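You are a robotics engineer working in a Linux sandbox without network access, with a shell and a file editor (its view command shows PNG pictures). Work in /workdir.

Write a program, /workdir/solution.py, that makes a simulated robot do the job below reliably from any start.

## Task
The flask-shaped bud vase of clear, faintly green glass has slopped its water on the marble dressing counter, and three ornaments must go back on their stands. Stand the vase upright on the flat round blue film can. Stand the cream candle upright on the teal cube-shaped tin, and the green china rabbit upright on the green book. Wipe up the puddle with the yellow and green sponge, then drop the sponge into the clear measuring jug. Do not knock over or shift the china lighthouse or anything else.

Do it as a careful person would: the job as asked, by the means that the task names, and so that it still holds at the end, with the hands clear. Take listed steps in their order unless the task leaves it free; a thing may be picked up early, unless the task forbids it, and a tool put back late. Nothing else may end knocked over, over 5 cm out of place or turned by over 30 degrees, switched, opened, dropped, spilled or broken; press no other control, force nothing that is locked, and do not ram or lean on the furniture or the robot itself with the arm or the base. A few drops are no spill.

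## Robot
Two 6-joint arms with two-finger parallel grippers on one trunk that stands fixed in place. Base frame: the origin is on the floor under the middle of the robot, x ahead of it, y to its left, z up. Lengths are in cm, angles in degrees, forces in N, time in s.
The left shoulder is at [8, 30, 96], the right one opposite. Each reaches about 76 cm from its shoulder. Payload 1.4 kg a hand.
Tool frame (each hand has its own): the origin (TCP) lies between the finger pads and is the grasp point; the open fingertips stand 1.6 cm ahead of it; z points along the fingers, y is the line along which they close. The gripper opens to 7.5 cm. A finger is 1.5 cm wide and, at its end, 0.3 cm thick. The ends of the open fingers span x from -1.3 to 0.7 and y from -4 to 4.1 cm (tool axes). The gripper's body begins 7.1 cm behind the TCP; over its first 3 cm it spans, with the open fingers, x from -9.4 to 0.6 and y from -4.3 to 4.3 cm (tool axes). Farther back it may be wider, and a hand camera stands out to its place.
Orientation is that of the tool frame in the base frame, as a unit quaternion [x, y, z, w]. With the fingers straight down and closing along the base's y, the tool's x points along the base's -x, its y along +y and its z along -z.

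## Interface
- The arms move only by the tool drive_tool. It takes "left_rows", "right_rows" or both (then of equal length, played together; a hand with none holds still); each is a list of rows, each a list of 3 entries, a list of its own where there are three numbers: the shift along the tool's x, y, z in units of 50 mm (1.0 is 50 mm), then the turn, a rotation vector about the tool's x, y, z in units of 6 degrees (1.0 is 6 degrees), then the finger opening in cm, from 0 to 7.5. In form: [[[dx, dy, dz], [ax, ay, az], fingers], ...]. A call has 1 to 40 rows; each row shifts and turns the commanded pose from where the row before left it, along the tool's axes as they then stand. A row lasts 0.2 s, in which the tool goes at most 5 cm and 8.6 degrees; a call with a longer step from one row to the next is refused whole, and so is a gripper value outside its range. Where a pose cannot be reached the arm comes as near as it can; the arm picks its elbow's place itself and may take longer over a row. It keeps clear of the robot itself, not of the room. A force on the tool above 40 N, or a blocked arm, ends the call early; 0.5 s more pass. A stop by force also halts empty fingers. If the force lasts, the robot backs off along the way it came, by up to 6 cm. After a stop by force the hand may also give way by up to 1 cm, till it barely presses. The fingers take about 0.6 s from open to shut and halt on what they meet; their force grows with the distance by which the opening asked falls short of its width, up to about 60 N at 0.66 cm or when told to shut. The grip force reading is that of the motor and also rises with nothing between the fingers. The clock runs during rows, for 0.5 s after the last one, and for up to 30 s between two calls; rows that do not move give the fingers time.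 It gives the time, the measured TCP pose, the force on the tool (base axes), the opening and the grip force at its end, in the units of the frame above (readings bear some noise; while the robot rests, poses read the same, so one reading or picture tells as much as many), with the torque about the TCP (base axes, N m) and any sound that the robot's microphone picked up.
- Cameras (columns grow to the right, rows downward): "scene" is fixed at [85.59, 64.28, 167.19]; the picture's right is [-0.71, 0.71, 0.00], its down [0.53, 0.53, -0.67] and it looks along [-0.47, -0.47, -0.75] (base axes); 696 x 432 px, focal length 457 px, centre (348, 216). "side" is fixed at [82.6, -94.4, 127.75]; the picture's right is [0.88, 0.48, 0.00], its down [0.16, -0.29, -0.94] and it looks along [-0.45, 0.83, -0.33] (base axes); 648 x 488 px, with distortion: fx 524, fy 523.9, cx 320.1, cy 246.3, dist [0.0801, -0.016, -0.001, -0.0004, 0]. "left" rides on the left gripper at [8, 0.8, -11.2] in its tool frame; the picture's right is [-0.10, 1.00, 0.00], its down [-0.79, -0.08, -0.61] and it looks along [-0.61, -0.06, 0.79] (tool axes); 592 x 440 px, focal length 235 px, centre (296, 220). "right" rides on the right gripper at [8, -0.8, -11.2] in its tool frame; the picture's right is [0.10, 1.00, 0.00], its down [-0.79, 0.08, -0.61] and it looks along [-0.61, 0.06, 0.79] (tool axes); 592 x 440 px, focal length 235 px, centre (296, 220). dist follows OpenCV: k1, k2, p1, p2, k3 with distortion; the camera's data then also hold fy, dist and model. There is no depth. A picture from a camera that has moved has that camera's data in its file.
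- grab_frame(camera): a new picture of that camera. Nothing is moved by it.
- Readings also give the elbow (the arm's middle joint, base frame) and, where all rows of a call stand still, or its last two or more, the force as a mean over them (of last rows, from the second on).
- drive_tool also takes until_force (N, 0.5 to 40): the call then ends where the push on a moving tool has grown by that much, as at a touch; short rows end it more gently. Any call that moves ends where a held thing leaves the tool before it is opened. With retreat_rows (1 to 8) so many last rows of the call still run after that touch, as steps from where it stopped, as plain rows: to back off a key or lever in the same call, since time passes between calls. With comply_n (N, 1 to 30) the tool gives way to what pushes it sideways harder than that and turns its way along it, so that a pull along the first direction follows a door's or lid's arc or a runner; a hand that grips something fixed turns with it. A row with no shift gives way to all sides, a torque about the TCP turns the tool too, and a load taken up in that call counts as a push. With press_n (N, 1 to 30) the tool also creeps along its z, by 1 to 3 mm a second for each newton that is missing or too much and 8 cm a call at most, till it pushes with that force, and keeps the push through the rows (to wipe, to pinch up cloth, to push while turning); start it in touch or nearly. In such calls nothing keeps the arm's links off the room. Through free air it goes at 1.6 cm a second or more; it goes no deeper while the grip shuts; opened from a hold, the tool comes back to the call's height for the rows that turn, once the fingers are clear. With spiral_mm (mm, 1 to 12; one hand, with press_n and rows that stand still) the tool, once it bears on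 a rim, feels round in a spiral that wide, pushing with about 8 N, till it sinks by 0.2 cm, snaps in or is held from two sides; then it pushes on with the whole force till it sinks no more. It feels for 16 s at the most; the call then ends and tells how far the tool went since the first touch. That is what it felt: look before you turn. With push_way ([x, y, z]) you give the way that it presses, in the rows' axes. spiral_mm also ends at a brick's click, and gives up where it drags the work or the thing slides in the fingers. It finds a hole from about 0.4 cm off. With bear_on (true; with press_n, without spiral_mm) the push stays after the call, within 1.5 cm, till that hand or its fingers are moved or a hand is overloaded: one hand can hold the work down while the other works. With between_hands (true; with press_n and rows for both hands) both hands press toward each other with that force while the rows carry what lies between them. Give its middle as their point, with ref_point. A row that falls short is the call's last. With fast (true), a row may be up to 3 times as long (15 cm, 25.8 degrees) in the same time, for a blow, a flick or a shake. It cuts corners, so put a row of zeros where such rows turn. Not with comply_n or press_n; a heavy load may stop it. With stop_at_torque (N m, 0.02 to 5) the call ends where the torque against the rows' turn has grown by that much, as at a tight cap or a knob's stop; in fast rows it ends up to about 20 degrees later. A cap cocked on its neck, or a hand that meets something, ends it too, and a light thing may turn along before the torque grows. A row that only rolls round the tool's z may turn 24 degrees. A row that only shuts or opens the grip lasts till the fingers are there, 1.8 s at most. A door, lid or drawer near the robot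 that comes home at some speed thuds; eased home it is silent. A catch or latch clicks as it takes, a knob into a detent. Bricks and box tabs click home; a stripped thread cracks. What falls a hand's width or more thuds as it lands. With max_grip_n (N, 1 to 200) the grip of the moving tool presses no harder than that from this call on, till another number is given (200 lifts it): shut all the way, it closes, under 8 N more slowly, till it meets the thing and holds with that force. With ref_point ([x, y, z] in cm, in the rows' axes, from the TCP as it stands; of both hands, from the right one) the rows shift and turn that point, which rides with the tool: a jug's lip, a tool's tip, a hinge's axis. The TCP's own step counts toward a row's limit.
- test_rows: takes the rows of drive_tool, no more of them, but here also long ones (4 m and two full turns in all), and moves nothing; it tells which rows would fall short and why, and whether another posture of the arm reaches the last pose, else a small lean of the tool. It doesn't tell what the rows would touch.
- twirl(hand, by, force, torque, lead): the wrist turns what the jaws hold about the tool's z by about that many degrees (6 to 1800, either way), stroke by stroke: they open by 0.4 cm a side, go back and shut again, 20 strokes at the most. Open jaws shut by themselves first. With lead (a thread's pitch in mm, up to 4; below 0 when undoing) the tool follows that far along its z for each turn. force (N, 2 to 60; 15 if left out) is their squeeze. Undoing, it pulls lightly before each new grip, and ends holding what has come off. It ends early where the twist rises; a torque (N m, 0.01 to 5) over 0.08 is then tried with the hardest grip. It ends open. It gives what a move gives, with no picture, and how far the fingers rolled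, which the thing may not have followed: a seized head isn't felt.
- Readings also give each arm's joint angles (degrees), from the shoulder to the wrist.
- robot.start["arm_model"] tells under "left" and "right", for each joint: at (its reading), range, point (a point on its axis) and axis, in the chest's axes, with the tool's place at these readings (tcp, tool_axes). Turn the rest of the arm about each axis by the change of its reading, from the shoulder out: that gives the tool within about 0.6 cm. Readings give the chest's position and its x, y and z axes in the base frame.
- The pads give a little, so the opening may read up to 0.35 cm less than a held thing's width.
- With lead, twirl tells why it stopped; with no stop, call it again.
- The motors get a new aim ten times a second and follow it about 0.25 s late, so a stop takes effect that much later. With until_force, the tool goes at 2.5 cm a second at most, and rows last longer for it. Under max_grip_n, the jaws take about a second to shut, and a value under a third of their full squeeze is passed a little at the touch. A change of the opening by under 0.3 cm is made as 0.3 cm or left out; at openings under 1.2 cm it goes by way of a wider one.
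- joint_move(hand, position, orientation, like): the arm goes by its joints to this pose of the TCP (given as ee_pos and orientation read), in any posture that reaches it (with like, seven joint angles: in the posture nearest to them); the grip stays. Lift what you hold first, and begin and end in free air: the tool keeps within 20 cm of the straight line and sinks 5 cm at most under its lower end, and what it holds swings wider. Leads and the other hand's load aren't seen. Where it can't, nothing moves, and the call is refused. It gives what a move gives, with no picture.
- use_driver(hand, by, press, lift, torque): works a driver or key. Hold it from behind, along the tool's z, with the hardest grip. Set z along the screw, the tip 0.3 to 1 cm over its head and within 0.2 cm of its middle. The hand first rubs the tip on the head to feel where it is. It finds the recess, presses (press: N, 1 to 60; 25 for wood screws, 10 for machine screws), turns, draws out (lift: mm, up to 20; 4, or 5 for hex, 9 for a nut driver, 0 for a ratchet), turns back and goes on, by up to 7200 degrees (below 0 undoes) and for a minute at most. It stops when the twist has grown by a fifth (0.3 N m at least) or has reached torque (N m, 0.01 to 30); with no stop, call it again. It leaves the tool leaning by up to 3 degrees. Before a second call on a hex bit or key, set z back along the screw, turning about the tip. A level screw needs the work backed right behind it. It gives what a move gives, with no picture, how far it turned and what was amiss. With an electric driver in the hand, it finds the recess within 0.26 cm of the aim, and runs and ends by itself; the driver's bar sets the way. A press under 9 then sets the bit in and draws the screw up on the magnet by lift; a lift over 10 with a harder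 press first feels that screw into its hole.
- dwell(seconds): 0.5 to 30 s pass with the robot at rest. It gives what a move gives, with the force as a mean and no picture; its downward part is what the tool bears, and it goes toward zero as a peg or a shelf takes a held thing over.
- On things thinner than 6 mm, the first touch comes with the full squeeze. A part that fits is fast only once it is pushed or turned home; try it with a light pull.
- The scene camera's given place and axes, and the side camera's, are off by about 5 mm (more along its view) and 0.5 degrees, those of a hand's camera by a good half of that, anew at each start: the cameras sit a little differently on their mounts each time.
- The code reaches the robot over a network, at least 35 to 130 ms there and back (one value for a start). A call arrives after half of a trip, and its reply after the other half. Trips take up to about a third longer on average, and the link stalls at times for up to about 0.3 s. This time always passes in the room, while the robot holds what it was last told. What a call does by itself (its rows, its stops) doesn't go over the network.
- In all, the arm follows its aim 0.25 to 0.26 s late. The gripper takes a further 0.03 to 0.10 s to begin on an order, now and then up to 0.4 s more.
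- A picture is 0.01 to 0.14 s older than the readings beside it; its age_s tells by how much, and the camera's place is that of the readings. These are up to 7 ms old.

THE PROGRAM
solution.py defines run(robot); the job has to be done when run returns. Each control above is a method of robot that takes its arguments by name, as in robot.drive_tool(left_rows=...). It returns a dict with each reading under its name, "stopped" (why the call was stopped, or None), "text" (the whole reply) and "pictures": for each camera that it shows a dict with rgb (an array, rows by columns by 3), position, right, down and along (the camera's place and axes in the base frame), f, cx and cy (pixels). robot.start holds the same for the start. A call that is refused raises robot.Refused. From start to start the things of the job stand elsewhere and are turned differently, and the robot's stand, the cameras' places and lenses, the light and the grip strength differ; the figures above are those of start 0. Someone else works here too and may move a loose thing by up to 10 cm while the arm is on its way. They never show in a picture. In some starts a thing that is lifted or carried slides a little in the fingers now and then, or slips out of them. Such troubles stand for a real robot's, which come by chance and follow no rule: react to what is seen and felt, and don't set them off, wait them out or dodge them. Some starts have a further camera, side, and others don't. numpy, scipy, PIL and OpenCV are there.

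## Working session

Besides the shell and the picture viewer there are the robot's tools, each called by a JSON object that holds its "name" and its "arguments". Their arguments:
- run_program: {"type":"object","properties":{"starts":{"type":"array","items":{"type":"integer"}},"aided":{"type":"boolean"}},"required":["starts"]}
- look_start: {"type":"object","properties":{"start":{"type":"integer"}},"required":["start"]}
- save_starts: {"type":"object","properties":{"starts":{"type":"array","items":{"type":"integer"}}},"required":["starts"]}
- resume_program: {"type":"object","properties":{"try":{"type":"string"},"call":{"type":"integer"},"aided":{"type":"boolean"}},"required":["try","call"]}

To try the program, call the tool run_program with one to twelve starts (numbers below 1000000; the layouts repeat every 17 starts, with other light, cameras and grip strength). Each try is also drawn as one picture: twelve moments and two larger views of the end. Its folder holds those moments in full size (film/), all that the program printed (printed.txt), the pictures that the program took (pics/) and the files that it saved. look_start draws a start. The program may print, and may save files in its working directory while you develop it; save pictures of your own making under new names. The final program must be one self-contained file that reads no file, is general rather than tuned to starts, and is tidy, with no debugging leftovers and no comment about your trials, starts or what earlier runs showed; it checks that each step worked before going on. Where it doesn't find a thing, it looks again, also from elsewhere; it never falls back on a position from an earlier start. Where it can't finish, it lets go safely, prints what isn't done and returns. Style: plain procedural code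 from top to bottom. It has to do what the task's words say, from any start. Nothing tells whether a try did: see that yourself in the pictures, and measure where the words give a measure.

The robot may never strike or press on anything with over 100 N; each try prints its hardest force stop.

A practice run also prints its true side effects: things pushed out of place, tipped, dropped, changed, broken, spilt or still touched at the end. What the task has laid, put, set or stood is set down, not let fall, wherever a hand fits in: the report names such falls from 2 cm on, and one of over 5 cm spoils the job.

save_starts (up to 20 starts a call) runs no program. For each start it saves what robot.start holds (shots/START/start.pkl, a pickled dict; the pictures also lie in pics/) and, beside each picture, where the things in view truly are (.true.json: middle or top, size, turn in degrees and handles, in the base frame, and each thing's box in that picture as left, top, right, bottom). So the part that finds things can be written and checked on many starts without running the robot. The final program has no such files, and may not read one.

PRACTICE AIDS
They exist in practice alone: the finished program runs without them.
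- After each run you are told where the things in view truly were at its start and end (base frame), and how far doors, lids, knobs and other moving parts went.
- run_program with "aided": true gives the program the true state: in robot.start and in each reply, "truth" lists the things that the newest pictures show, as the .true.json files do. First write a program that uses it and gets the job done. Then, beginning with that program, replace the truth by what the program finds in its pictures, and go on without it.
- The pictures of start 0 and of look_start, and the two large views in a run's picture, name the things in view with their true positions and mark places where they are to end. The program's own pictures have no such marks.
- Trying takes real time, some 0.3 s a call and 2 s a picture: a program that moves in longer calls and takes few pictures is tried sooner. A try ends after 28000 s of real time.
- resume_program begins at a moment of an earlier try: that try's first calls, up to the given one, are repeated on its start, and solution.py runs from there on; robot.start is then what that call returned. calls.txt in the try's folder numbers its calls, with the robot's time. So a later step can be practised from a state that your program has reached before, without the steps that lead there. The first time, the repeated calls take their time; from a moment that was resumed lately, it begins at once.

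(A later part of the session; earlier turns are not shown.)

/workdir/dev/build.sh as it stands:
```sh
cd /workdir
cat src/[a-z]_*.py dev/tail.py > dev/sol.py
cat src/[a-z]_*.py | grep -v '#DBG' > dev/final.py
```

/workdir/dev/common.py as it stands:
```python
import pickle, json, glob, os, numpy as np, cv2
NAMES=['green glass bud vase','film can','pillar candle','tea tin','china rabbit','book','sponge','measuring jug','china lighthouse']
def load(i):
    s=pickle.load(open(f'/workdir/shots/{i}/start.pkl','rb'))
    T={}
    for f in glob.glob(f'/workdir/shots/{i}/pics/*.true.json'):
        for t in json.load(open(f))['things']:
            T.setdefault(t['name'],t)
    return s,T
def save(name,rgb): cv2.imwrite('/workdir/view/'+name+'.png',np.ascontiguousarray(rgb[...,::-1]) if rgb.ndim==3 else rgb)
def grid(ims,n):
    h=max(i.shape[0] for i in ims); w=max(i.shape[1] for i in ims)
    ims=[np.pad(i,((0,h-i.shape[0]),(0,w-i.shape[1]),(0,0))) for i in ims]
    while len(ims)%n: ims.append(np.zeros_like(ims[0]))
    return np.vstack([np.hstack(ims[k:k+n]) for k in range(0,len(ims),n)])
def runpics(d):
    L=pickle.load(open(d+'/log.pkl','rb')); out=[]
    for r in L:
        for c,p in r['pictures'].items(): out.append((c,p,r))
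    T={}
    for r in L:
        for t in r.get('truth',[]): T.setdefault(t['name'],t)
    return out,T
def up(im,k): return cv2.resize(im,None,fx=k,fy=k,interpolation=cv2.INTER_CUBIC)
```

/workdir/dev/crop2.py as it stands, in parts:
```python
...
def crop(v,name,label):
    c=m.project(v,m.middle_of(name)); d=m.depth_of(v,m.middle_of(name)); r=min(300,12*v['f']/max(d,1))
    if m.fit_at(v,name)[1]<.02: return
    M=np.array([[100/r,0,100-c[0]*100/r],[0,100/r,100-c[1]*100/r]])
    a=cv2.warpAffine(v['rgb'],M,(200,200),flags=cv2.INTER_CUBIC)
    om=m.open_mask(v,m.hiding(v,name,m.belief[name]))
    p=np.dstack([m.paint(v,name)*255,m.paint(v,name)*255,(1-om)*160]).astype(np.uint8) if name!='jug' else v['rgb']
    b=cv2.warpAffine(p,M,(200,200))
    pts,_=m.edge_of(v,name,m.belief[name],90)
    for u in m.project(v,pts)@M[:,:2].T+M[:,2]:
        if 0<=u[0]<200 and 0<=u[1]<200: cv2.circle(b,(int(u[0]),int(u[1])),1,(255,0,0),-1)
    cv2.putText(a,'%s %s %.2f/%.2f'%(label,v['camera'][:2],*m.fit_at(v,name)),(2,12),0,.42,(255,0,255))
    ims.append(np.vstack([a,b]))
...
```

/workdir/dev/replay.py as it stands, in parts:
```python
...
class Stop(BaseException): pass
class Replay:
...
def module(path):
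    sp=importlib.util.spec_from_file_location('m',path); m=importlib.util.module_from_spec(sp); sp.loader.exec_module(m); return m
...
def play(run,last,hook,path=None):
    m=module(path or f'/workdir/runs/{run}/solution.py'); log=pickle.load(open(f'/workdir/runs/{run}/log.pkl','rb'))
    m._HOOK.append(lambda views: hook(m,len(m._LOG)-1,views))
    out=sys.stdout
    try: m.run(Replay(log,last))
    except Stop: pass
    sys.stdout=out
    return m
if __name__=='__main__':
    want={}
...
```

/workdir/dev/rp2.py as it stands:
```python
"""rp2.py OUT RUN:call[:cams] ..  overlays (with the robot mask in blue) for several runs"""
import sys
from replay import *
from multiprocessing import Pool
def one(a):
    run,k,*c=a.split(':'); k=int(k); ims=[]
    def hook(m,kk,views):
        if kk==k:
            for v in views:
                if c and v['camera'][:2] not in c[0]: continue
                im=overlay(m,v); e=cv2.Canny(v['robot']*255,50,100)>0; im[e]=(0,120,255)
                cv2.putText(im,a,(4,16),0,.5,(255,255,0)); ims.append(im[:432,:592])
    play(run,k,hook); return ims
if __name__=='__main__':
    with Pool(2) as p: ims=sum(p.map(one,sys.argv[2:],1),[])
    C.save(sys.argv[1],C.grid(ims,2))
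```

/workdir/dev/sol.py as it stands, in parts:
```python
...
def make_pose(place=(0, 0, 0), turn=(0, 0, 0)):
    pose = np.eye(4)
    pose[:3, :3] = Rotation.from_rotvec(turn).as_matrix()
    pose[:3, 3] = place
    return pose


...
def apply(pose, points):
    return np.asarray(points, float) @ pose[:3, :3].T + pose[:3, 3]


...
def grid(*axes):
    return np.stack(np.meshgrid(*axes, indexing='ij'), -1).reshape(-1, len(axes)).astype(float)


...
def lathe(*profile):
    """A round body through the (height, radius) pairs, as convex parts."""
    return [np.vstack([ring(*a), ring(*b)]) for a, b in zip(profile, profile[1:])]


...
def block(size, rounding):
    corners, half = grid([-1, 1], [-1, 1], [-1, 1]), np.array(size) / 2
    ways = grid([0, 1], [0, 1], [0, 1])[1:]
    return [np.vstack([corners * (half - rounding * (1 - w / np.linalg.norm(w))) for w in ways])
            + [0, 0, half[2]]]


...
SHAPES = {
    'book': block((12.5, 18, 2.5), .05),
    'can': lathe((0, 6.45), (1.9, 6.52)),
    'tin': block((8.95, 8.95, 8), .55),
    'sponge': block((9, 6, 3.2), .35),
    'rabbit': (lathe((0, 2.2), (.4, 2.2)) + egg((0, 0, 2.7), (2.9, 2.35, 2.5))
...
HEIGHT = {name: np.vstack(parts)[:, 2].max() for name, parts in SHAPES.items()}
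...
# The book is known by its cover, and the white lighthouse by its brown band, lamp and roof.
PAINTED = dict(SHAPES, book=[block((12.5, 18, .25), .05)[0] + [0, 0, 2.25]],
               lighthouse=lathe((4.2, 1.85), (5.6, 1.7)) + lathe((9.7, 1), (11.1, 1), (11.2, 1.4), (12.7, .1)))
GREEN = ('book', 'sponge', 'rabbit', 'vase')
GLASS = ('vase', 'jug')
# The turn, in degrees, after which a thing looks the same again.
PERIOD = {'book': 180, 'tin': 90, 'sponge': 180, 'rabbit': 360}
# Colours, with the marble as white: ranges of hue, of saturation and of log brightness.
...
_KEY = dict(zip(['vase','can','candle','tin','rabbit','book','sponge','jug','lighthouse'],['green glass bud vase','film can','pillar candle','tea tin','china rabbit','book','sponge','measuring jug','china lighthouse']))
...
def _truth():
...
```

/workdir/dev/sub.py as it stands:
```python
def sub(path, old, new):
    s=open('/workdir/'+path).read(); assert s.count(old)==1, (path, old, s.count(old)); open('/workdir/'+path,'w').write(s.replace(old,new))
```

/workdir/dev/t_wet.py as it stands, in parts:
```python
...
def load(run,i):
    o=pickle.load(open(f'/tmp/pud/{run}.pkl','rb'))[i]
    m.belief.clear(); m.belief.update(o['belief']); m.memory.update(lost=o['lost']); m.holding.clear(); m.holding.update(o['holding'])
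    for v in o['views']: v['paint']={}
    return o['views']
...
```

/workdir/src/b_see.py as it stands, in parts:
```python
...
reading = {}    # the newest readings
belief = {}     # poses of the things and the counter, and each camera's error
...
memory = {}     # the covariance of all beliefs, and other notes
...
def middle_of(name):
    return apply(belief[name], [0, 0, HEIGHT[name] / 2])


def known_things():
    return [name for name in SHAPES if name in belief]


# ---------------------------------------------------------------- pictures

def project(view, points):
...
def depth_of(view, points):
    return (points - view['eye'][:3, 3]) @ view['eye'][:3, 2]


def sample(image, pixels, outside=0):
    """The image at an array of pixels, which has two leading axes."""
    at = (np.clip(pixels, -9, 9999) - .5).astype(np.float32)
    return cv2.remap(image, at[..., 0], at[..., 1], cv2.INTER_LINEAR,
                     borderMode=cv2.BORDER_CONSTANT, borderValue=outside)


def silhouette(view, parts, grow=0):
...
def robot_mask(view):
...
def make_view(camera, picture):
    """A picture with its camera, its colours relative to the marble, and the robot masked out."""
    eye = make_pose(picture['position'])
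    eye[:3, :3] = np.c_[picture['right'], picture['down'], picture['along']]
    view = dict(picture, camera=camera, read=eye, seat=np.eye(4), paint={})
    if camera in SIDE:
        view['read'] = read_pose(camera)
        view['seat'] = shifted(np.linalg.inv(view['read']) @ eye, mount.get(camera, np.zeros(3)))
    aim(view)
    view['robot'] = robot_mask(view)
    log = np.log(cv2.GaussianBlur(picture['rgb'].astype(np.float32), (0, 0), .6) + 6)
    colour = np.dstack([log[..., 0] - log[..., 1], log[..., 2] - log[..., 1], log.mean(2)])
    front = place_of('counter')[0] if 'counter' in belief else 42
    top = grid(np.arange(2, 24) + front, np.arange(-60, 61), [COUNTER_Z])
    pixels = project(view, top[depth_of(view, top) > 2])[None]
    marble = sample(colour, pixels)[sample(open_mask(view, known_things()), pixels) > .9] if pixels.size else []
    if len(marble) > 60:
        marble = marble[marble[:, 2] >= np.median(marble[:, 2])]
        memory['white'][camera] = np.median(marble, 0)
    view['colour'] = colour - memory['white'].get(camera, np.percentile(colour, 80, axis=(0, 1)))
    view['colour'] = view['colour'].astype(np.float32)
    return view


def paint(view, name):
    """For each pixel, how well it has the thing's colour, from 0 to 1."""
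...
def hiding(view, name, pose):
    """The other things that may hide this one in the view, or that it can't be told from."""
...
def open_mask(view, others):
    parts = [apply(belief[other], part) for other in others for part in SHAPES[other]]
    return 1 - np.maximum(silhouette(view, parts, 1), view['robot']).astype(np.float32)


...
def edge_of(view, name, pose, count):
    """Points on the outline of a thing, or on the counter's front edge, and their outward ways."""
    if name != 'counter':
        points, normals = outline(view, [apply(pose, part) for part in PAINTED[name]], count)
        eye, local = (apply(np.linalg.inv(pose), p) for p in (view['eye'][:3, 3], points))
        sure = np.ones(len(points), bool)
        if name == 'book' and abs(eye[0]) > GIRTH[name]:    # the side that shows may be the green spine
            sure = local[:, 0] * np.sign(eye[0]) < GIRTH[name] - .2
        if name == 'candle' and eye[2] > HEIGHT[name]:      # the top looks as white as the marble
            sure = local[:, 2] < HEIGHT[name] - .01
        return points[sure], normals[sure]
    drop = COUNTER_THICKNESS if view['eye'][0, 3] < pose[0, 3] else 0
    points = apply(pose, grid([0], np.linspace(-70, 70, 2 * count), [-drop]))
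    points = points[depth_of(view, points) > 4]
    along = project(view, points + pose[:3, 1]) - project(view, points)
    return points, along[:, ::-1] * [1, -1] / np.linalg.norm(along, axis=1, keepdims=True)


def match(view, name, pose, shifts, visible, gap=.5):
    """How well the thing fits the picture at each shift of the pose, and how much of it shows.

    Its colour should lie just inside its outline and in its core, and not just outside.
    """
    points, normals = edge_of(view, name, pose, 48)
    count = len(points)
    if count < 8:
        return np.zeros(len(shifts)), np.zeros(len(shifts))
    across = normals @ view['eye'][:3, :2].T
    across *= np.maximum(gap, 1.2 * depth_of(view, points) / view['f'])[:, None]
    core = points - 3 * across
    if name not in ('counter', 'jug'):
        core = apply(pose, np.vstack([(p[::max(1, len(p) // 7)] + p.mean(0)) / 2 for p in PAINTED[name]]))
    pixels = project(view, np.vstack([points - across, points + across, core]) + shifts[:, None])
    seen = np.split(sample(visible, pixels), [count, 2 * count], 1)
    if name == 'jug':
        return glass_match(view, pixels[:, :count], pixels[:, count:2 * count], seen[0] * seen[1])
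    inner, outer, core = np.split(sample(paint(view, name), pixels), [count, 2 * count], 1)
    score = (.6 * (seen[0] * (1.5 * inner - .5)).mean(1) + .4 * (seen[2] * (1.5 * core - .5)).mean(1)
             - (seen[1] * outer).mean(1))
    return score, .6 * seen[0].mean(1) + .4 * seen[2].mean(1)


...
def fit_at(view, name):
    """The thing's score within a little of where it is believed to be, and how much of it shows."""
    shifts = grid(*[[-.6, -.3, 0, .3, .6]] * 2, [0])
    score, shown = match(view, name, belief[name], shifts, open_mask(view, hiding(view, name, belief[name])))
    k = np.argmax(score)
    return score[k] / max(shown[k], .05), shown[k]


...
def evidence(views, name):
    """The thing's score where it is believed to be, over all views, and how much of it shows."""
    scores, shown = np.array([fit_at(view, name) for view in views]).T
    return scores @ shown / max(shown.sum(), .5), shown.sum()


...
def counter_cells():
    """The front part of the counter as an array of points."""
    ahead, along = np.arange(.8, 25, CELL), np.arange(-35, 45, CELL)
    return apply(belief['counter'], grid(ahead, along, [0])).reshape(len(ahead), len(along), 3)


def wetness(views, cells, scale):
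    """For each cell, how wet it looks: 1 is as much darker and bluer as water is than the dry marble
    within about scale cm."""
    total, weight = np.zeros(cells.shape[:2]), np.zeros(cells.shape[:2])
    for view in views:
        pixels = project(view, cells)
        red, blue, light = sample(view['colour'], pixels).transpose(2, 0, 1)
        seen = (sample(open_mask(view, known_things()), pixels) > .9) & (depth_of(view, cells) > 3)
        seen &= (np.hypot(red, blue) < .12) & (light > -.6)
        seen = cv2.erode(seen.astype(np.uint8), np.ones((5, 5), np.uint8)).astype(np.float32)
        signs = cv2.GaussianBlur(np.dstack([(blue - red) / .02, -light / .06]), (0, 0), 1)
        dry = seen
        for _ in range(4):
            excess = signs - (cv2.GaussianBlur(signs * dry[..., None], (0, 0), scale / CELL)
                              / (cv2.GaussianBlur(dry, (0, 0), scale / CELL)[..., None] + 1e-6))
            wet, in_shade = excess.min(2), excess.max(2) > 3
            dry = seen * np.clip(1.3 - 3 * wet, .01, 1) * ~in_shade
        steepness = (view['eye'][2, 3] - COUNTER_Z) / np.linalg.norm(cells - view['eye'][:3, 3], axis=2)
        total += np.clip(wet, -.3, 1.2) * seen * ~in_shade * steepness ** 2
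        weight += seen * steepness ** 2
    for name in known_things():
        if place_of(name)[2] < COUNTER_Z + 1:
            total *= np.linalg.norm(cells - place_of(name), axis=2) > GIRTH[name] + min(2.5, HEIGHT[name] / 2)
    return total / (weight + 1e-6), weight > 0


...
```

```bash
cd /workdir/dev && cat > crop3.py <<'E'
"""crop3.py RUN:call:thing[:cams] .. crops at the TRUE place with the current build's paint, from the state of that run at that look"""
from replay import *
from multiprocessing import Pool
import copy,io
def state(a):
    run,k=a; f=f'/tmp/snap/v_{run}_{k}.pkl'
    try: return pickle.load(open(f,'rb'))
    except FileNotFoundError: pass
    out={}
    def hook(m,kk,views):
        if kk==k: out.update(copy.deepcopy(dict(views=views,belief=m.belief,memory={x:y for x,y in m.memory.items() if x!='sights'},holding=m.holding,mount=m.mount,reading={x:y for x,y in m.reading.items() if x!='pictures'},true=m._TRUE)))
    so=sys.stdout
    try: play(run,k,hook)
    finally: sys.stdout=so
    pickle.dump(out,open(f,'wb')); return out
def put(m,o):
    for k in ('belief','memory','holding','mount','reading'): getattr(m,k).clear(); getattr(m,k).update(copy.deepcopy(o[k]))
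    m._TRUE.clear(); m._TRUE.update(o['true']); m.memory['sights']={n:{} for n in m.SHAPES}
    for v in o['views']: v['paint']={}
    return o['views']
def true_place(m,name):
    T=m._truth(); off=np.mean([m.middle_of(n)-T[n] for n in ('can','tin','book') if n in m.belief],0)*[1,1,0]
    yaw=np.radians(m._TRUE[m._KEY[name]].get('yaw',0)-60*(name=='rabbit'))
    return m.make_pose(T[name]+off-m.UP*m.HEIGHT[name]/2,m.UP*yaw)
if __name__=='__main__':
    import sol as m
    args=[a.split(':') for a in sys.argv[1:]]
    with Pool(2) as p: S=p.map(state,[(a[0],int(a[1])) for a in args],1)
    ims=[]
    for a,o in zip(args,S):
        views=put(m,o); name=a[2]; m.belief[name]=true_place(m,name)
        for v in views:
            if len(a)>3 and v['camera'][:2] not in a[3] or m.fit_at(v,name)[1]<.05: continue
            c=m.project(v,m.middle_of(name)); r=min(300,10*v['f']/max(m.depth_of(v,m.middle_of(name)),1))
            M=np.array([[90/r,0,90-c[0]*90/r],[0,90/r,90-c[1]*90/r]])
            A=cv2.warpAffine(v['rgb'],M,(180,180),flags=cv2.INTER_CUBIC); om=m.open_mask(v,m.hiding(v,name,m.belief[name]))
            B=cv2.warpAffine(np.dstack([m.paint(v,name)*255,m.paint(v,name)*255,(1-om)*160]).astype(np.uint8),M,(180,180))
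            for u in m.project(v,m.edge_of(v,name,m.belief[name],90)[0])@M[:,:2].T+M[:,2]:
                if 0<=u[0]<180 and 0<=u[1]<180: cv2.circle(B,(int(u[0]),int(u[1])),1,(255,0,0),-1)
            cv2.putText(A,'%s %s %.2f/%.2f'%(a[0][9:],v['camera'][:2],*m.fit_at(v,name)),(2,12),0,.42,(255,0,255)); ims.append(np.vstack([A,B]))
            sil=cv2.erode(m.silhouette(v,[m.apply(m.belief[name],p) for p in m.PAINTED[name]]),np.ones((3,3)))*om>0
            if sil.any():
                r_,b,l=v['colour'][sil].T; q=[15,50,85]
                print(a[0][9:],name,v['camera'],'hue',np.percentile(np.degrees(np.arctan2(b,r_))%360,q).round(),'sat',np.percentile(np.hypot(r_,b),q).round(2),'l',np.percentile(l,q).round(2),'rgb',np.median(v['rgb'][sil],0),'white',m.memory['white'][v['camera']].round(2))
    C.save('a',C.grid(ims,7))
E
python3 crop3.py 013_start100005:7:rabbit 013_start100005:19:rabbit 013_start300022:7:rabbit 013_start600020:7:lighthouse 013_start100005:75:candle | grep -v '^\['
```

```text
100005 rabbit left hue [189. 240. 255.] sat [0.06 0.25 0.39] l [-1.13 -0.87 -0.13] rgb [ 98.5 105.   73. ] white [ 0.07 -0.07  5.45]
100005 rabbit right hue [241. 250. 269.] sat [0.11 0.31 0.42] l [-0.63 -0.4  -0.13] rgb [171.5 193.  139.5] white [ 0.   -0.    5.56]
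100005 rabbit scene hue [230. 248. 269.] sat [0.13 0.23 0.33] l [-1.12 -0.89 -0.46] rgb [85. 89. 64.] white [ 0.06 -0.05  5.37]
100005 rabbit left hue [219. 242. 262.] sat [0.08 0.26 0.38] l [-1.09 -0.87 -0.26] rgb [104. 112.  78.] white [ 0.05 -0.06  5.51]
100005 rabbit right hue [239. 248. 272.] sat [0.12 0.31 0.43] l [-0.67 -0.45 -0.14] rgb [162. 188. 135.] white [-0.   -0.    5.56]
100005 rabbit scene hue [230. 248. 268.] sat [0.13 0.23 0.34] l [-1.14 -0.91 -0.47] rgb [84. 88. 64.] white [ 0.06 -0.05  5.37]
300022 rabbit left hue [217. 242. 266.] sat [0.08 0.25 0.38] l [-1.08 -0.93 -0.4 ] rgb [ 95. 106.  73.] white [ 0.05 -0.05  5.5 ]
300022 rabbit right hue [225. 239. 255.] sat [0.16 0.28 0.4 ] l [-1.06 -0.85 -0.56] rgb [80. 87. 62.] white [ 0.07 -0.05  5.28]
300022 rabbit scene hue [232. 246. 272.] sat [0.12 0.26 0.36] l [-1.26 -0.98 -0.52] rgb [77.5 83.  55. ] white [ 0.08 -0.06  5.36]
600020 lighthouse left hue [288. 322. 331.] sat [0.04 0.27 0.43] l [-0.8  -0.58 -0.07] rgb [132.5  97.   66. ] white [ 0.09 -0.09  5.22]
600020 lighthouse right hue [143. 327. 336.] sat [0.02 0.19 0.33] l [-0.76 -0.44 -0.07] rgb [159.  135.  106.5] white [ 0.04 -0.03  5.37]
600020 lighthouse scene hue [307. 323. 328.] sat [0.07 0.17 0.5 ] l [-1.05 -0.56 -0.25] rgb [147.5 116.   96.5] white [ 0.08 -0.06  5.36]
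100005 candle right hue [ 50. 234. 282.] sat [0.   0.   0.01] l [-0.01 -0.    0.  ] rgb [255. 255. 254.] white [-0.    0.    5.56]
100005 candle scene hue [284. 290. 294.] sat [0.04 0.21 0.23] l [-0.38 -0.32  0.01] rgb [181. 157. 122.] white [ 0.06 -0.05  5.38]
```

View /workdir/view/a.png

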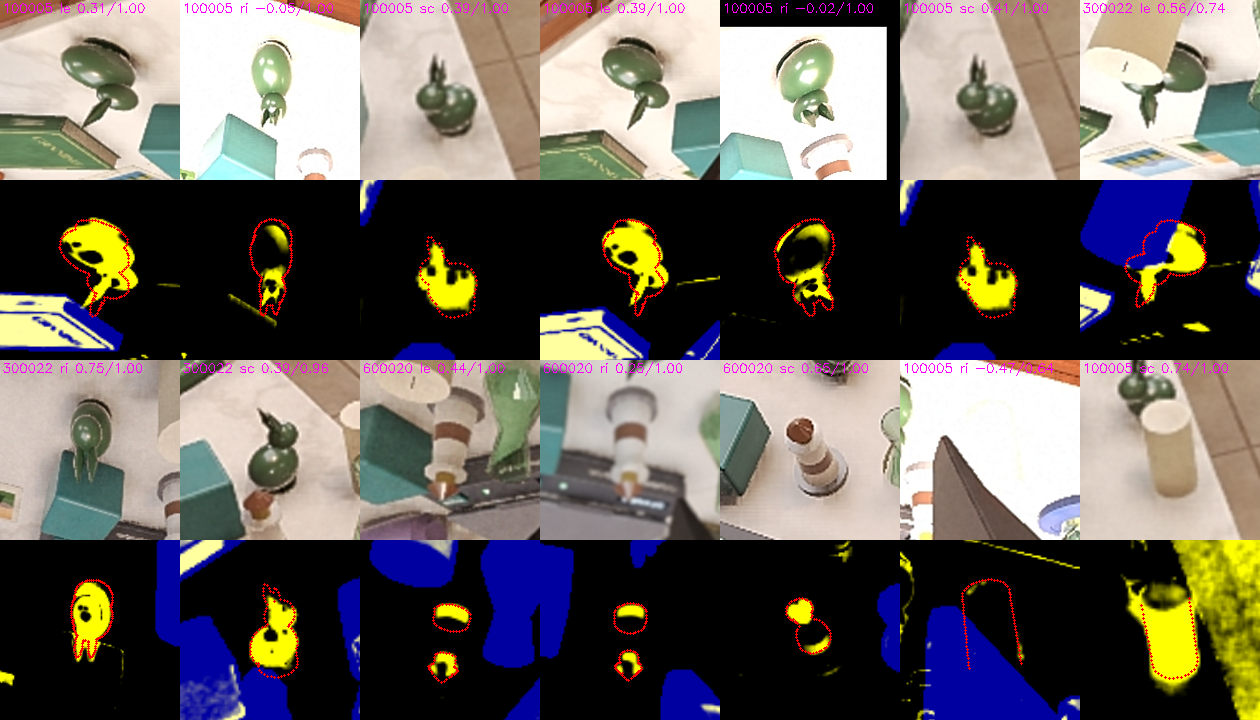

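```bash
cd /workdir/dev && cat > t_expo.py <<'E'
import pickle,glob,numpy as np,cv2,sol as m,common as C
rows=[]
for d in sorted(glob.glob('/workdir/runs/01[0-3]*')):
    log=pickle.load(open(d+'/log.pkl','rb')); out={}
    for n,a,r in log:
        if n=='grab_frame' and isinstance(r,dict):
            c=a['camera']; p=r['pictures'][c]; v=dict(p,eye=m.make_pose(p['position'])); v['eye'][:3,:3]=np.c_[p['right'],p['down'],p['along']]
            pts=m.grid(np.arange(45,62),np.arange(-60,61),[81]); pts=pts[m.depth_of(v,pts)>2]
            px=m.sample(p['rgb'],m.project(v,pts)[None])[0]; px=px[px.sum(1)>0]
            if len(px)<100: continue
            px=px[px.sum(1)>=np.percentile(px.sum(1),60)]
            out.setdefault(c,[]).append(np.r_[np.median(px,0),np.median(p['rgb'][260:300,150:190].mean(2))])
    for c,L in out.items():
        L=np.array(L); rows.append((np.median(L[:,:3].mean(1)),d.split('/')[-1],c,np.median(L,0).round(),np.percentile(L[:,1],[5,95]).round()))
rows.sort(key=lambda r:-r[0])
for r in rows[:16]+rows[-5:]: print(*r[1:])
print(len(rows),np.percentile([r[0] for r in rows],[5,25,50,75,95]))
E
python3 t_expo.py; python3 rp2.py a 013_start100005:85:ri 013_start100005:101:ri 013_start100005:106:ri 013_start100005:7:ri >/dev/null
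```

```text
013_start100005 right [255. 255. 255.  84.] [255. 255.]
011_start59 scene [254. 244. 225. 212.] [238. 245.]
013_start987654 right [249. 238. 226.  56.] [221. 251.]
010_start38 scene [245. 232. 232.  80.] [227. 236.]
013_start987654 scene [251. 235. 222. 106.] [227. 238.]
013_start800009 scene [254. 233. 215. 130.] [229. 234.]
013_start100005 left [249. 232. 217.  38.] [202. 248.]
012_start64 left [245. 230. 218.  62.] [197. 240.]
011_start62 left [245. 226. 214.  38.] [169. 244.]
013_start300022 left [238. 227. 218.  36.] [196. 240.]
010_start42 scene [241. 224. 214. 112.] [219. 227.]
012_start70 side [249. 222. 202. 111.] [216. 225.]
010_start37 right [234. 222. 212.  41.] [174. 235.]
012_start63 side [230. 223. 214. 169.] [213. 225.]
010_start47 side [244. 218. 204. 104.] [205. 219.]
012_start72 scene [235. 220. 211. 114.] [216. 222.]
011_start53 right [180. 168. 157.  33.] [130. 190.]
013_start500011 right [174. 163. 152.  36.] [151. 178.]
010_start49 left [176. 160. 150.  24.] [107. 174.]
010_start41 side [173. 161. 152.  35.] [157. 163.]
011_start54 left [156. 144. 135.  22.] [112. 162.]
168 [179.025      190.58333333 198.08333333 210.04166667 227.925     ]
```

View /workdir/view/a.png

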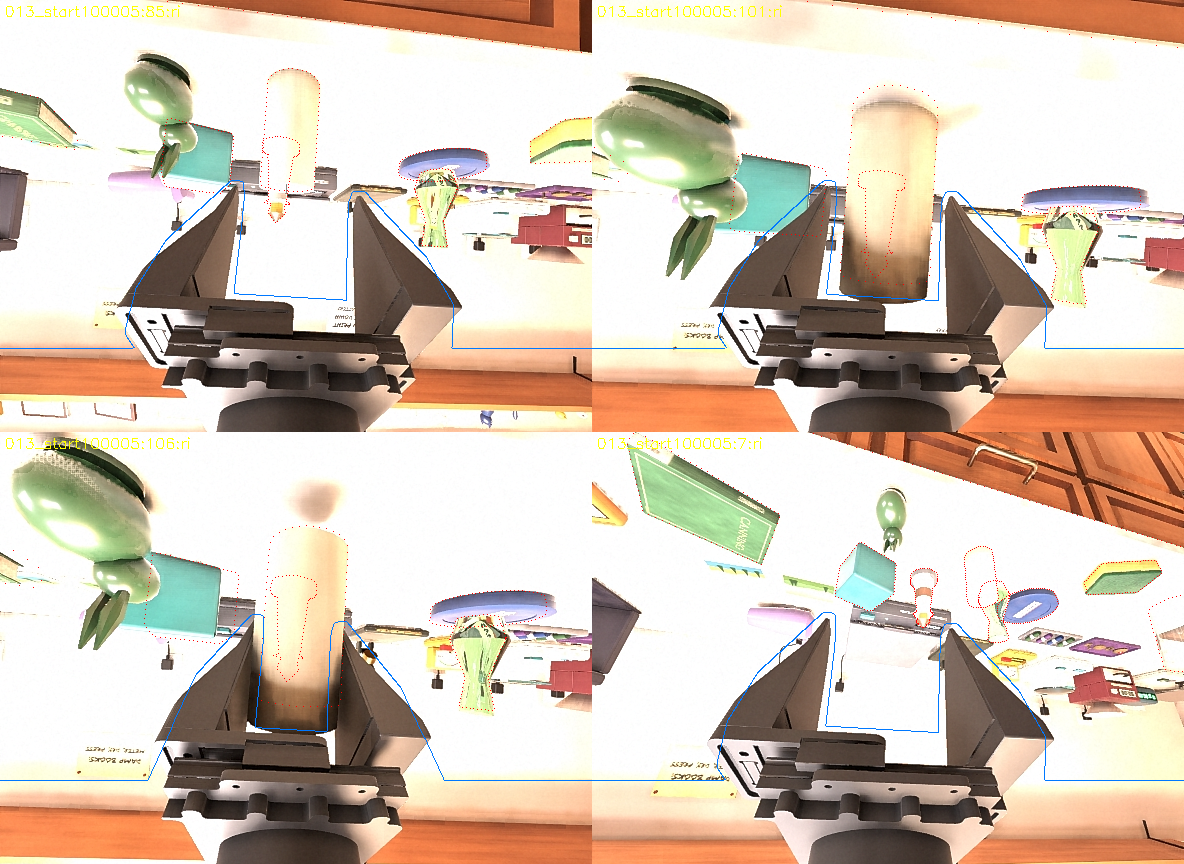

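```bash
cd /workdir/dev && python3 - <<'E'
from sub import sub
b='src/b_see.py'
sub(b,"""    view['robot'] = robot_mask(view)
    log =""","""    view['robot'] = robot_mask(view)
    view['exposed'] = (cv2.blur(picture['rgb'], (3, 3)).min(2) < 246).astype(np.float32)
    log =""")
sub(b,"""    marble = sample(colour, pixels)[sample(open_mask(view, known_things()), pixels) > .9] if pixels.size else []
    if len(marble) > 60:
        marble = marble[marble[:, 2] >= np.median(marble[:, 2])]
        memory['white'][camera] = np.median(marble, 0)
""","""    bare = sample(open_mask(view, known_things()), pixels) > .9 if pixels.size else np.zeros(0)
    if bare.sum() > 60:
        marble = sample(colour, pixels)[bare]
        white = np.median(marble[marble[:, 2] >= np.median(marble[:, 2])], 0)
        white[2] += .55 * (1 - sample(view['exposed'], pixels)[bare].mean())    # brighter than a picture can show
        memory['white'][camera] = white
""")
sub(b,"""    seen = np.split(sample(visible, pixels), [count, 2 * count], 1)
""","""    seen = sample(visible, pixels) * (sample(view['exposed'], pixels) if name in PALE else 1)
    seen = np.split(seen, [count, 2 * count], 1)
""")
sub(b,"""    core = points - 3 * across
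    if name not in ('counter', 'jug'):
""","""    core = points - (3 if name == 'counter' else 1) * across
    if name not in ('counter', 'jug', 'lighthouse'):
""")
sub(b,"""        return points[sure], normals[sure]
""","""        if name == 'lighthouse':                            # the tower stands on the band's upper face
            behind = np.abs(local[:, 2] - BAND[1][0]) < .01
            points[behind] = apply(pose, local[behind] * [-1, -1, 1])
        return points[sure], normals[sure]
""")
sub(b,"""        seen = (sample(open_mask(view, known_things()), pixels) > .9) & (depth_of(view, cells) > 3)
""","""        seen = sample(open_mask(view, known_things()) * view['exposed'], pixels) > .9
        seen &= depth_of(view, cells) > 3
""")
a='src/a_shapes.py'
sub(a,"""PAINTED = dict(SHAPES, book=[block((12.5, 18, .25), .05)[0] + [0, 0, 2.25]],
               lighthouse=lathe((4.2, 1.85), (5.6, 1.7)) + lathe(""","""BAND = (4.2, 1.85), (5.6, 1.7)
PAINTED = dict(SHAPES, book=[block((12.5, 18, .25), .05)[0] + [0, 0, 2.25]],
               lighthouse=lathe(*BAND) + lathe(""")
sub(a,"GLASS = ('vase', 'jug')\n","GLASS = ('vase', 'jug')\nPALE = ('vase', 'jug', 'candle')    # they vanish where a picture is overexposed\n")
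E
sh build.sh
cat > spoil.py <<'E'
import numpy as np, cv2
def spoil(rgb,how,seed=0):
    x=rgb.astype(np.float32); r=np.random.default_rng(seed)
    if how=='over': x=x*(400/np.percentile(x[...,1],80))
    if how=='bright': x=x*(275/np.percentile(x[...,1],80))
    if how=='dark': x=x*.4+r.normal(0,3,x.shape)
    if how=='blur': x=cv2.GaussianBlur(x,(0,0),1.8)
    if how=='grain': x=x+r.normal(0,9,x.shape)
    if how=='cast': x=x*[.85,1,1.2]
    return np.clip(x,0,255).astype(np.uint8)
E
cat > t_find.py <<'E'
"""t_find.py RUNPREFIX how:cams ..  the survey of the current build on recorded (and spoilt) pictures"""
from replay import *
from spoil import spoil
from multiprocessing import Pool
import glob,io
def one(a):
    run,case=a; how,_,cams=case.partition(':')
    m=module('/workdir/dev/sol.py'); log=pickle.load(open(f'/workdir/runs/{run}/log.pkl','rb'))[:12]
    m.NO_SIDE='NO_SIDE = True' in open(f'/workdir/runs/{run}/solution.py').read()
    for n,k,r in log:
        for c,p in r.get('pictures',{}).items():
            if c[:2] in cams: p['rgb']=spoil(p['rgb'],how)
    out={}
    def hook(views):
        T=m._truth(); K=[n for n in m.known_things() if n in T]; E={n:(m.middle_of(n)-T[n])[:2] for n in K}; off=np.median(list(E.values()),0)
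        out.update(err={n:np.linalg.norm(e-off) for n,e in E.items()},score={n:m.evidence(views,n)[0] for n in K},miss=[n for n in m.SHAPES if n not in m.belief],
                   pud=None if m.memory['puddle'] is None else m.counter_cells()[m.memory['puddle']].mean(0)[:2].round(0),area=0 if m.memory['puddle'] is None else m.memory['puddle'].sum()/16)
        raise Stop()
    m._HOOK.append(hook); so=sys.stdout
    try: m.run(Replay(log))
    except Stop: pass
    sys.stdout=so; return out
if __name__=='__main__':
    runs=[d.split('/')[-1] for d in sorted(glob.glob(f'/workdir/runs/{sys.argv[1]}*'))]; base={}
    for case in sys.argv[2:]:
        with Pool(2) as p: R=p.map(one,[(r,case) for r in runs],1)
        names=['book','can','tin','sponge','rabbit','vase','candle','lighthouse','jug']
        print('==',case,'min/median score',' '.join('%s %.2f/%.2f'%(n[:4],*np.percentile([o['score'][n] for o in R if n in o.get('score',{})] or [0],[0,50])) for n in names))
        for r,o in zip(runs,R):
            if not o: print('  ',r,'CRASH'); continue
            base.setdefault(r,o['pud']); bad={n:round(e,1) for n,e in o['err'].items() if e>1}
            pud=o['pud'] is None or base[r] is not None and np.linalg.norm(o['pud']-base[r])>1.5 or not 35<o['area']<75
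            if bad or o['miss'] or pud: print('  ',r[9:],o['miss'] or '',bad or '',('puddle',o['pud'],o['area']) if pud else '')
E
time python3 t_find.py 013 none over:ri over:le over:sc
```

```text
== none min/median score book 0.95/0.97 can 0.77/0.85 tin 0.68/0.88 spon 0.92/0.94 rabb 0.44/0.58 vase 0.77/0.92 cand 0.72/0.78 ligh 0.55/0.67 jug 0.62/0.74
   200017 ['rabbit']  
== over:ri min/median score book 0.47/0.96 can 0.50/0.80 tin 0.41/0.85 spon 0.75/0.93 rabb 0.37/0.55 vase 0.63/0.83 cand 0.66/0.75 ligh 0.48/0.62 jug 0.62/0.74
   100005 ['rabbit', 'lighthouse'] {'book': np.float64(1.3)} 
   200017 ['rabbit']  
== over:le min/median score book 0.83/0.92 can 0.74/0.83 tin 0.57/0.78 spon 0.92/0.94 rabb 0.33/0.54 vase 0.64/0.79 cand 0.63/0.71 ligh 0.49/0.64 jug 0.54/0.77
   100005 ['rabbit'] {'candle': np.float64(2.7)} 
   200017 ['rabbit']  
   600020   ('puddle', array([42., 35.]), np.float64(48.1875))
   987654   ('puddle', array([41., 37.]), np.float64(36.1875))
== over:sc min/median score book 0.32/0.85 can 0.51/0.56 tin 0.44/0.66 spon 0.86/0.94 rabb 0.43/0.53 vase 0.51/0.79 cand 0.60/0.75 ligh 0.60/0.67 jug 0.34/0.66
   100005 ['tin', 'rabbit'] {'jug': np.float64(1.4)} 
   123456  {'jug': np.float64(1.2)} 
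   200017 ['rabbit']  
   300022  {'book': np.float64(1.0), 'jug': np.float64(1.0)} 
   400001  {'jug': np.float64(1.3)} 
   500011 ['can', 'tin', 'sponge', 'rabbit', 'vase', 'lighthouse'] {'book': np.float64(71.8), 'candle': np.float64(1.1)} 
   654321  {'book': np.float64(5.0), 'jug': np.float64(1.3)} 
   700003 ['rabbit']  
   987654  {'jug': np.float64(1.1)} 
real	3m49.679s
user	7m0.642s
sys	0m13.248s
```

```bash
cd /workdir; ls; wc -l src/*.py; cat src/a_shapes.py
```

```text
dev
pics
runs
shots
solution.py
src
start0
view
  136 src/a_shapes.py
  648 src/b_see.py
  240 src/c_move.py
  491 src/d_job.py
 1515 total
"""Stand three ornaments on their stands, wipe up the puddle, drop the sponge in the jug.

Lengths are in cm. A pose is a 4 x 4 matrix; a thing's own origin is the middle of its foot.
The things are found by fitting the outlines of their known shapes to the pictures. The same
fit tells where each camera truly is, and so how far a hand lies from where its motors say.
"""
import cv2
import numpy as np
from scipy.spatial.transform import Rotation

# ---------------------------------------------------------------- geometry

SIDE = {'left': 1, 'right': -1}
UP = np.array([0., 0., 1.])


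def make_pose(place=(0, 0, 0), turn=(0, 0, 0)):
    pose = np.eye(4)
    pose[:3, :3] = Rotation.from_rotvec(turn).as_matrix()
    pose[:3, 3] = place
    return pose


def tool_pose(place, heading, tilt):
    """Fingers tilted from straight down toward the heading, closing on a level line."""
    pose = make_pose(place)
    pose[:3, :3] = Rotation.from_euler('ZY', [heading, 180 - tilt], degrees=True).as_matrix()
    return pose


def shifted(pose, by):
    moved = pose + np.zeros(np.shape(by)[:-1] + (1, 1))
    moved[..., :3, 3] += by
    return moved


def apply(pose, points):
    return np.asarray(points, float) @ pose[:3, :3].T + pose[:3, 3]


def turn_between(a, b):
    """The rotation vector from pose a to pose b, in a's axes."""
    return Rotation.from_matrix(a[:3, :3].T @ b[:3, :3]).as_rotvec()


def between(a, b, step=2.0, turn_step=5.0):
    """Poses on the straight way from a (left out) to b."""
    shift, turn = b[:3, 3] - a[:3, 3], turn_between(a, b)
    n = int(max(1, np.ceil(np.linalg.norm(shift) / step),
                np.ceil(np.degrees(np.linalg.norm(turn)) / turn_step)))
    return [shifted(a @ make_pose(turn=turn * k / n), shift * k / n) for k in range(1, n + 1)]


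def grid(*axes):
    return np.stack(np.meshgrid(*axes, indexing='ij'), -1).reshape(-1, len(axes)).astype(float)


def ring(z, radius, n=28):
    angle = np.arange(n) * 2 * np.pi / n
    return np.c_[radius * np.cos(angle), radius * np.sin(angle), np.full(n, z)]


def lathe(*profile):
    """A round body through the (height, radius) pairs, as convex parts."""
    return [np.vstack([ring(*a), ring(*b)]) for a, b in zip(profile, profile[1:])]


def egg(middle, radii):
    rings = [ring(np.sin(t), np.cos(t), 18) for t in np.radians(np.arange(-80, 81, 20))]
    return [np.vstack(rings) * radii + middle]


def block(size, rounding):
    corners, half = grid([-1, 1], [-1, 1], [-1, 1]), np.array(size) / 2
    ways = grid([0, 1], [0, 1], [0, 1])[1:]
    return [np.vstack([corners * (half - rounding * (1 - w / np.linalg.norm(w))) for w in ways])
            + [0, 0, half[2]]]


# ---------------------------------------------------------------- the things of the job

STAND_OF = {'vase': 'can', 'candle': 'tin', 'rabbit': 'book'}
COUNTER_Z = 81.0
COUNTER_THICKNESS = 3.0
SHAPES = {
    'book': block((12.5, 18, 2.5), .05),
    'can': lathe((0, 6.45), (1.9, 6.52)),
    'tin': block((8.95, 8.95, 8), .55),
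    'sponge': block((9, 6, 3.2), .35),
    'rabbit': (lathe((0, 2.2), (.4, 2.2)) + egg((0, 0, 2.7), (2.9, 2.35, 2.5))
               + egg((1.8, 0, 6), (1.8, 1.5, 1.6))
               + egg((1.4, .7, 8.4), (.4, .4, 1.7)) + egg((1.4, -.7, 8.4), (.4, .4, 1.7))),
    'vase': lathe((0, 2.5), (3, 3.3), (8.5, 1.35), (13, 2)),
    'candle': lathe((0, 2.6), (10, 2.6)),
    'lighthouse': lathe((0, 3), (1.2, 3), (1.3, 2.1), (9.2, 1.4), (9.6, 2), (9.7, 1),
                        (11.2, 1.4), (12.7, .1)),
    'jug': lathe((0, 5), (14.5, 5.9)),
}
HEIGHT = {name: np.vstack(parts)[:, 2].max() for name, parts in SHAPES.items()}
GIRTH = {name: np.abs(np.vstack(parts)[:, :2]).max(0).min() for name, parts in SHAPES.items()}
# The book is known by its cover, and the white lighthouse by its brown band, lamp and roof.
BAND = (4.2, 1.85), (5.6, 1.7)
PAINTED = dict(SHAPES, book=[block((12.5, 18, .25), .05)[0] + [0, 0, 2.25]],
               lighthouse=lathe(*BAND) + lathe((9.7, 1), (11.1, 1), (11.2, 1.4), (12.7, .1)))
GREEN = ('book', 'sponge', 'rabbit', 'vase')
GLASS = ('vase', 'jug')
PALE = ('vase', 'jug', 'candle')    # they vanish where a picture is overexposed
# The turn, in degrees, after which a thing looks the same again.
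PERIOD = {'book': 180, 'tin': 90, 'sponge': 180, 'rabbit': 360}
# Colours, with the marble as white: ranges of hue, of saturation and of log brightness.
PAINTS = {
    'book': [((190, 262), (.13, 2), (-2.5, -.25))],
    'can': [((75, 140), (.12, 2), (-2.5, 0))],
    'tin': [((160, 197), (.14, 2), (-2.5, 0)), ((160, 210), (.14, 2), (-2.5, -.75))],
    'sponge': [((200, 296), (.3, 3), (-2.5, 0))],
    'rabbit': [((195, 280), (.08, 2), (-3, -.55))],
    'vase': [((200, 268), (.07, .6), (-1.1, .3))],
    'candle': [((268, 309), (.045, .36), (-.85, .3))],
    'lighthouse': [((275, 340), (.22, 2), (-1.8, -.1))],
}

OPEN = 7.5
# An open finger's outline as its own camera sees it, in the tool frame, from its inner face.
FINGER_EDGE = np.array([[-5.44, 0, -5.5], [-1.13, 0, .8], [-.24, 0, 1.6], [.41, .03, 1.6], [.5, .3, 1.6],
                        [.6, .66, -1], [.6, 1.23, -2.5], [.6, 1.88, -4]])


def hand_parts(opening):
    """The fingers, the gripper's body and its barrel, as convex parts in the tool frame."""
    root = [[.7, 0, 0], [.6, 0, -6.8], [.6, 1.9, -6.4], [-1.5, 2.7, -6.8], [-5.5, 2.7, -6.8], [-8, 0, -6.8]]
    finger = np.vstack([FINGER_EDGE, root]) + [0, opening / 2, 0]
    body = grid([-9.4, .8], [-4.3, 4.3], [-10.1, -6.6])
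    barrel = lathe((-19, 2.9), (-10, 2.9))[0] - [4.4, 0, 0]
    return [finger, finger * [1, -1, 1], body, barrel]
```

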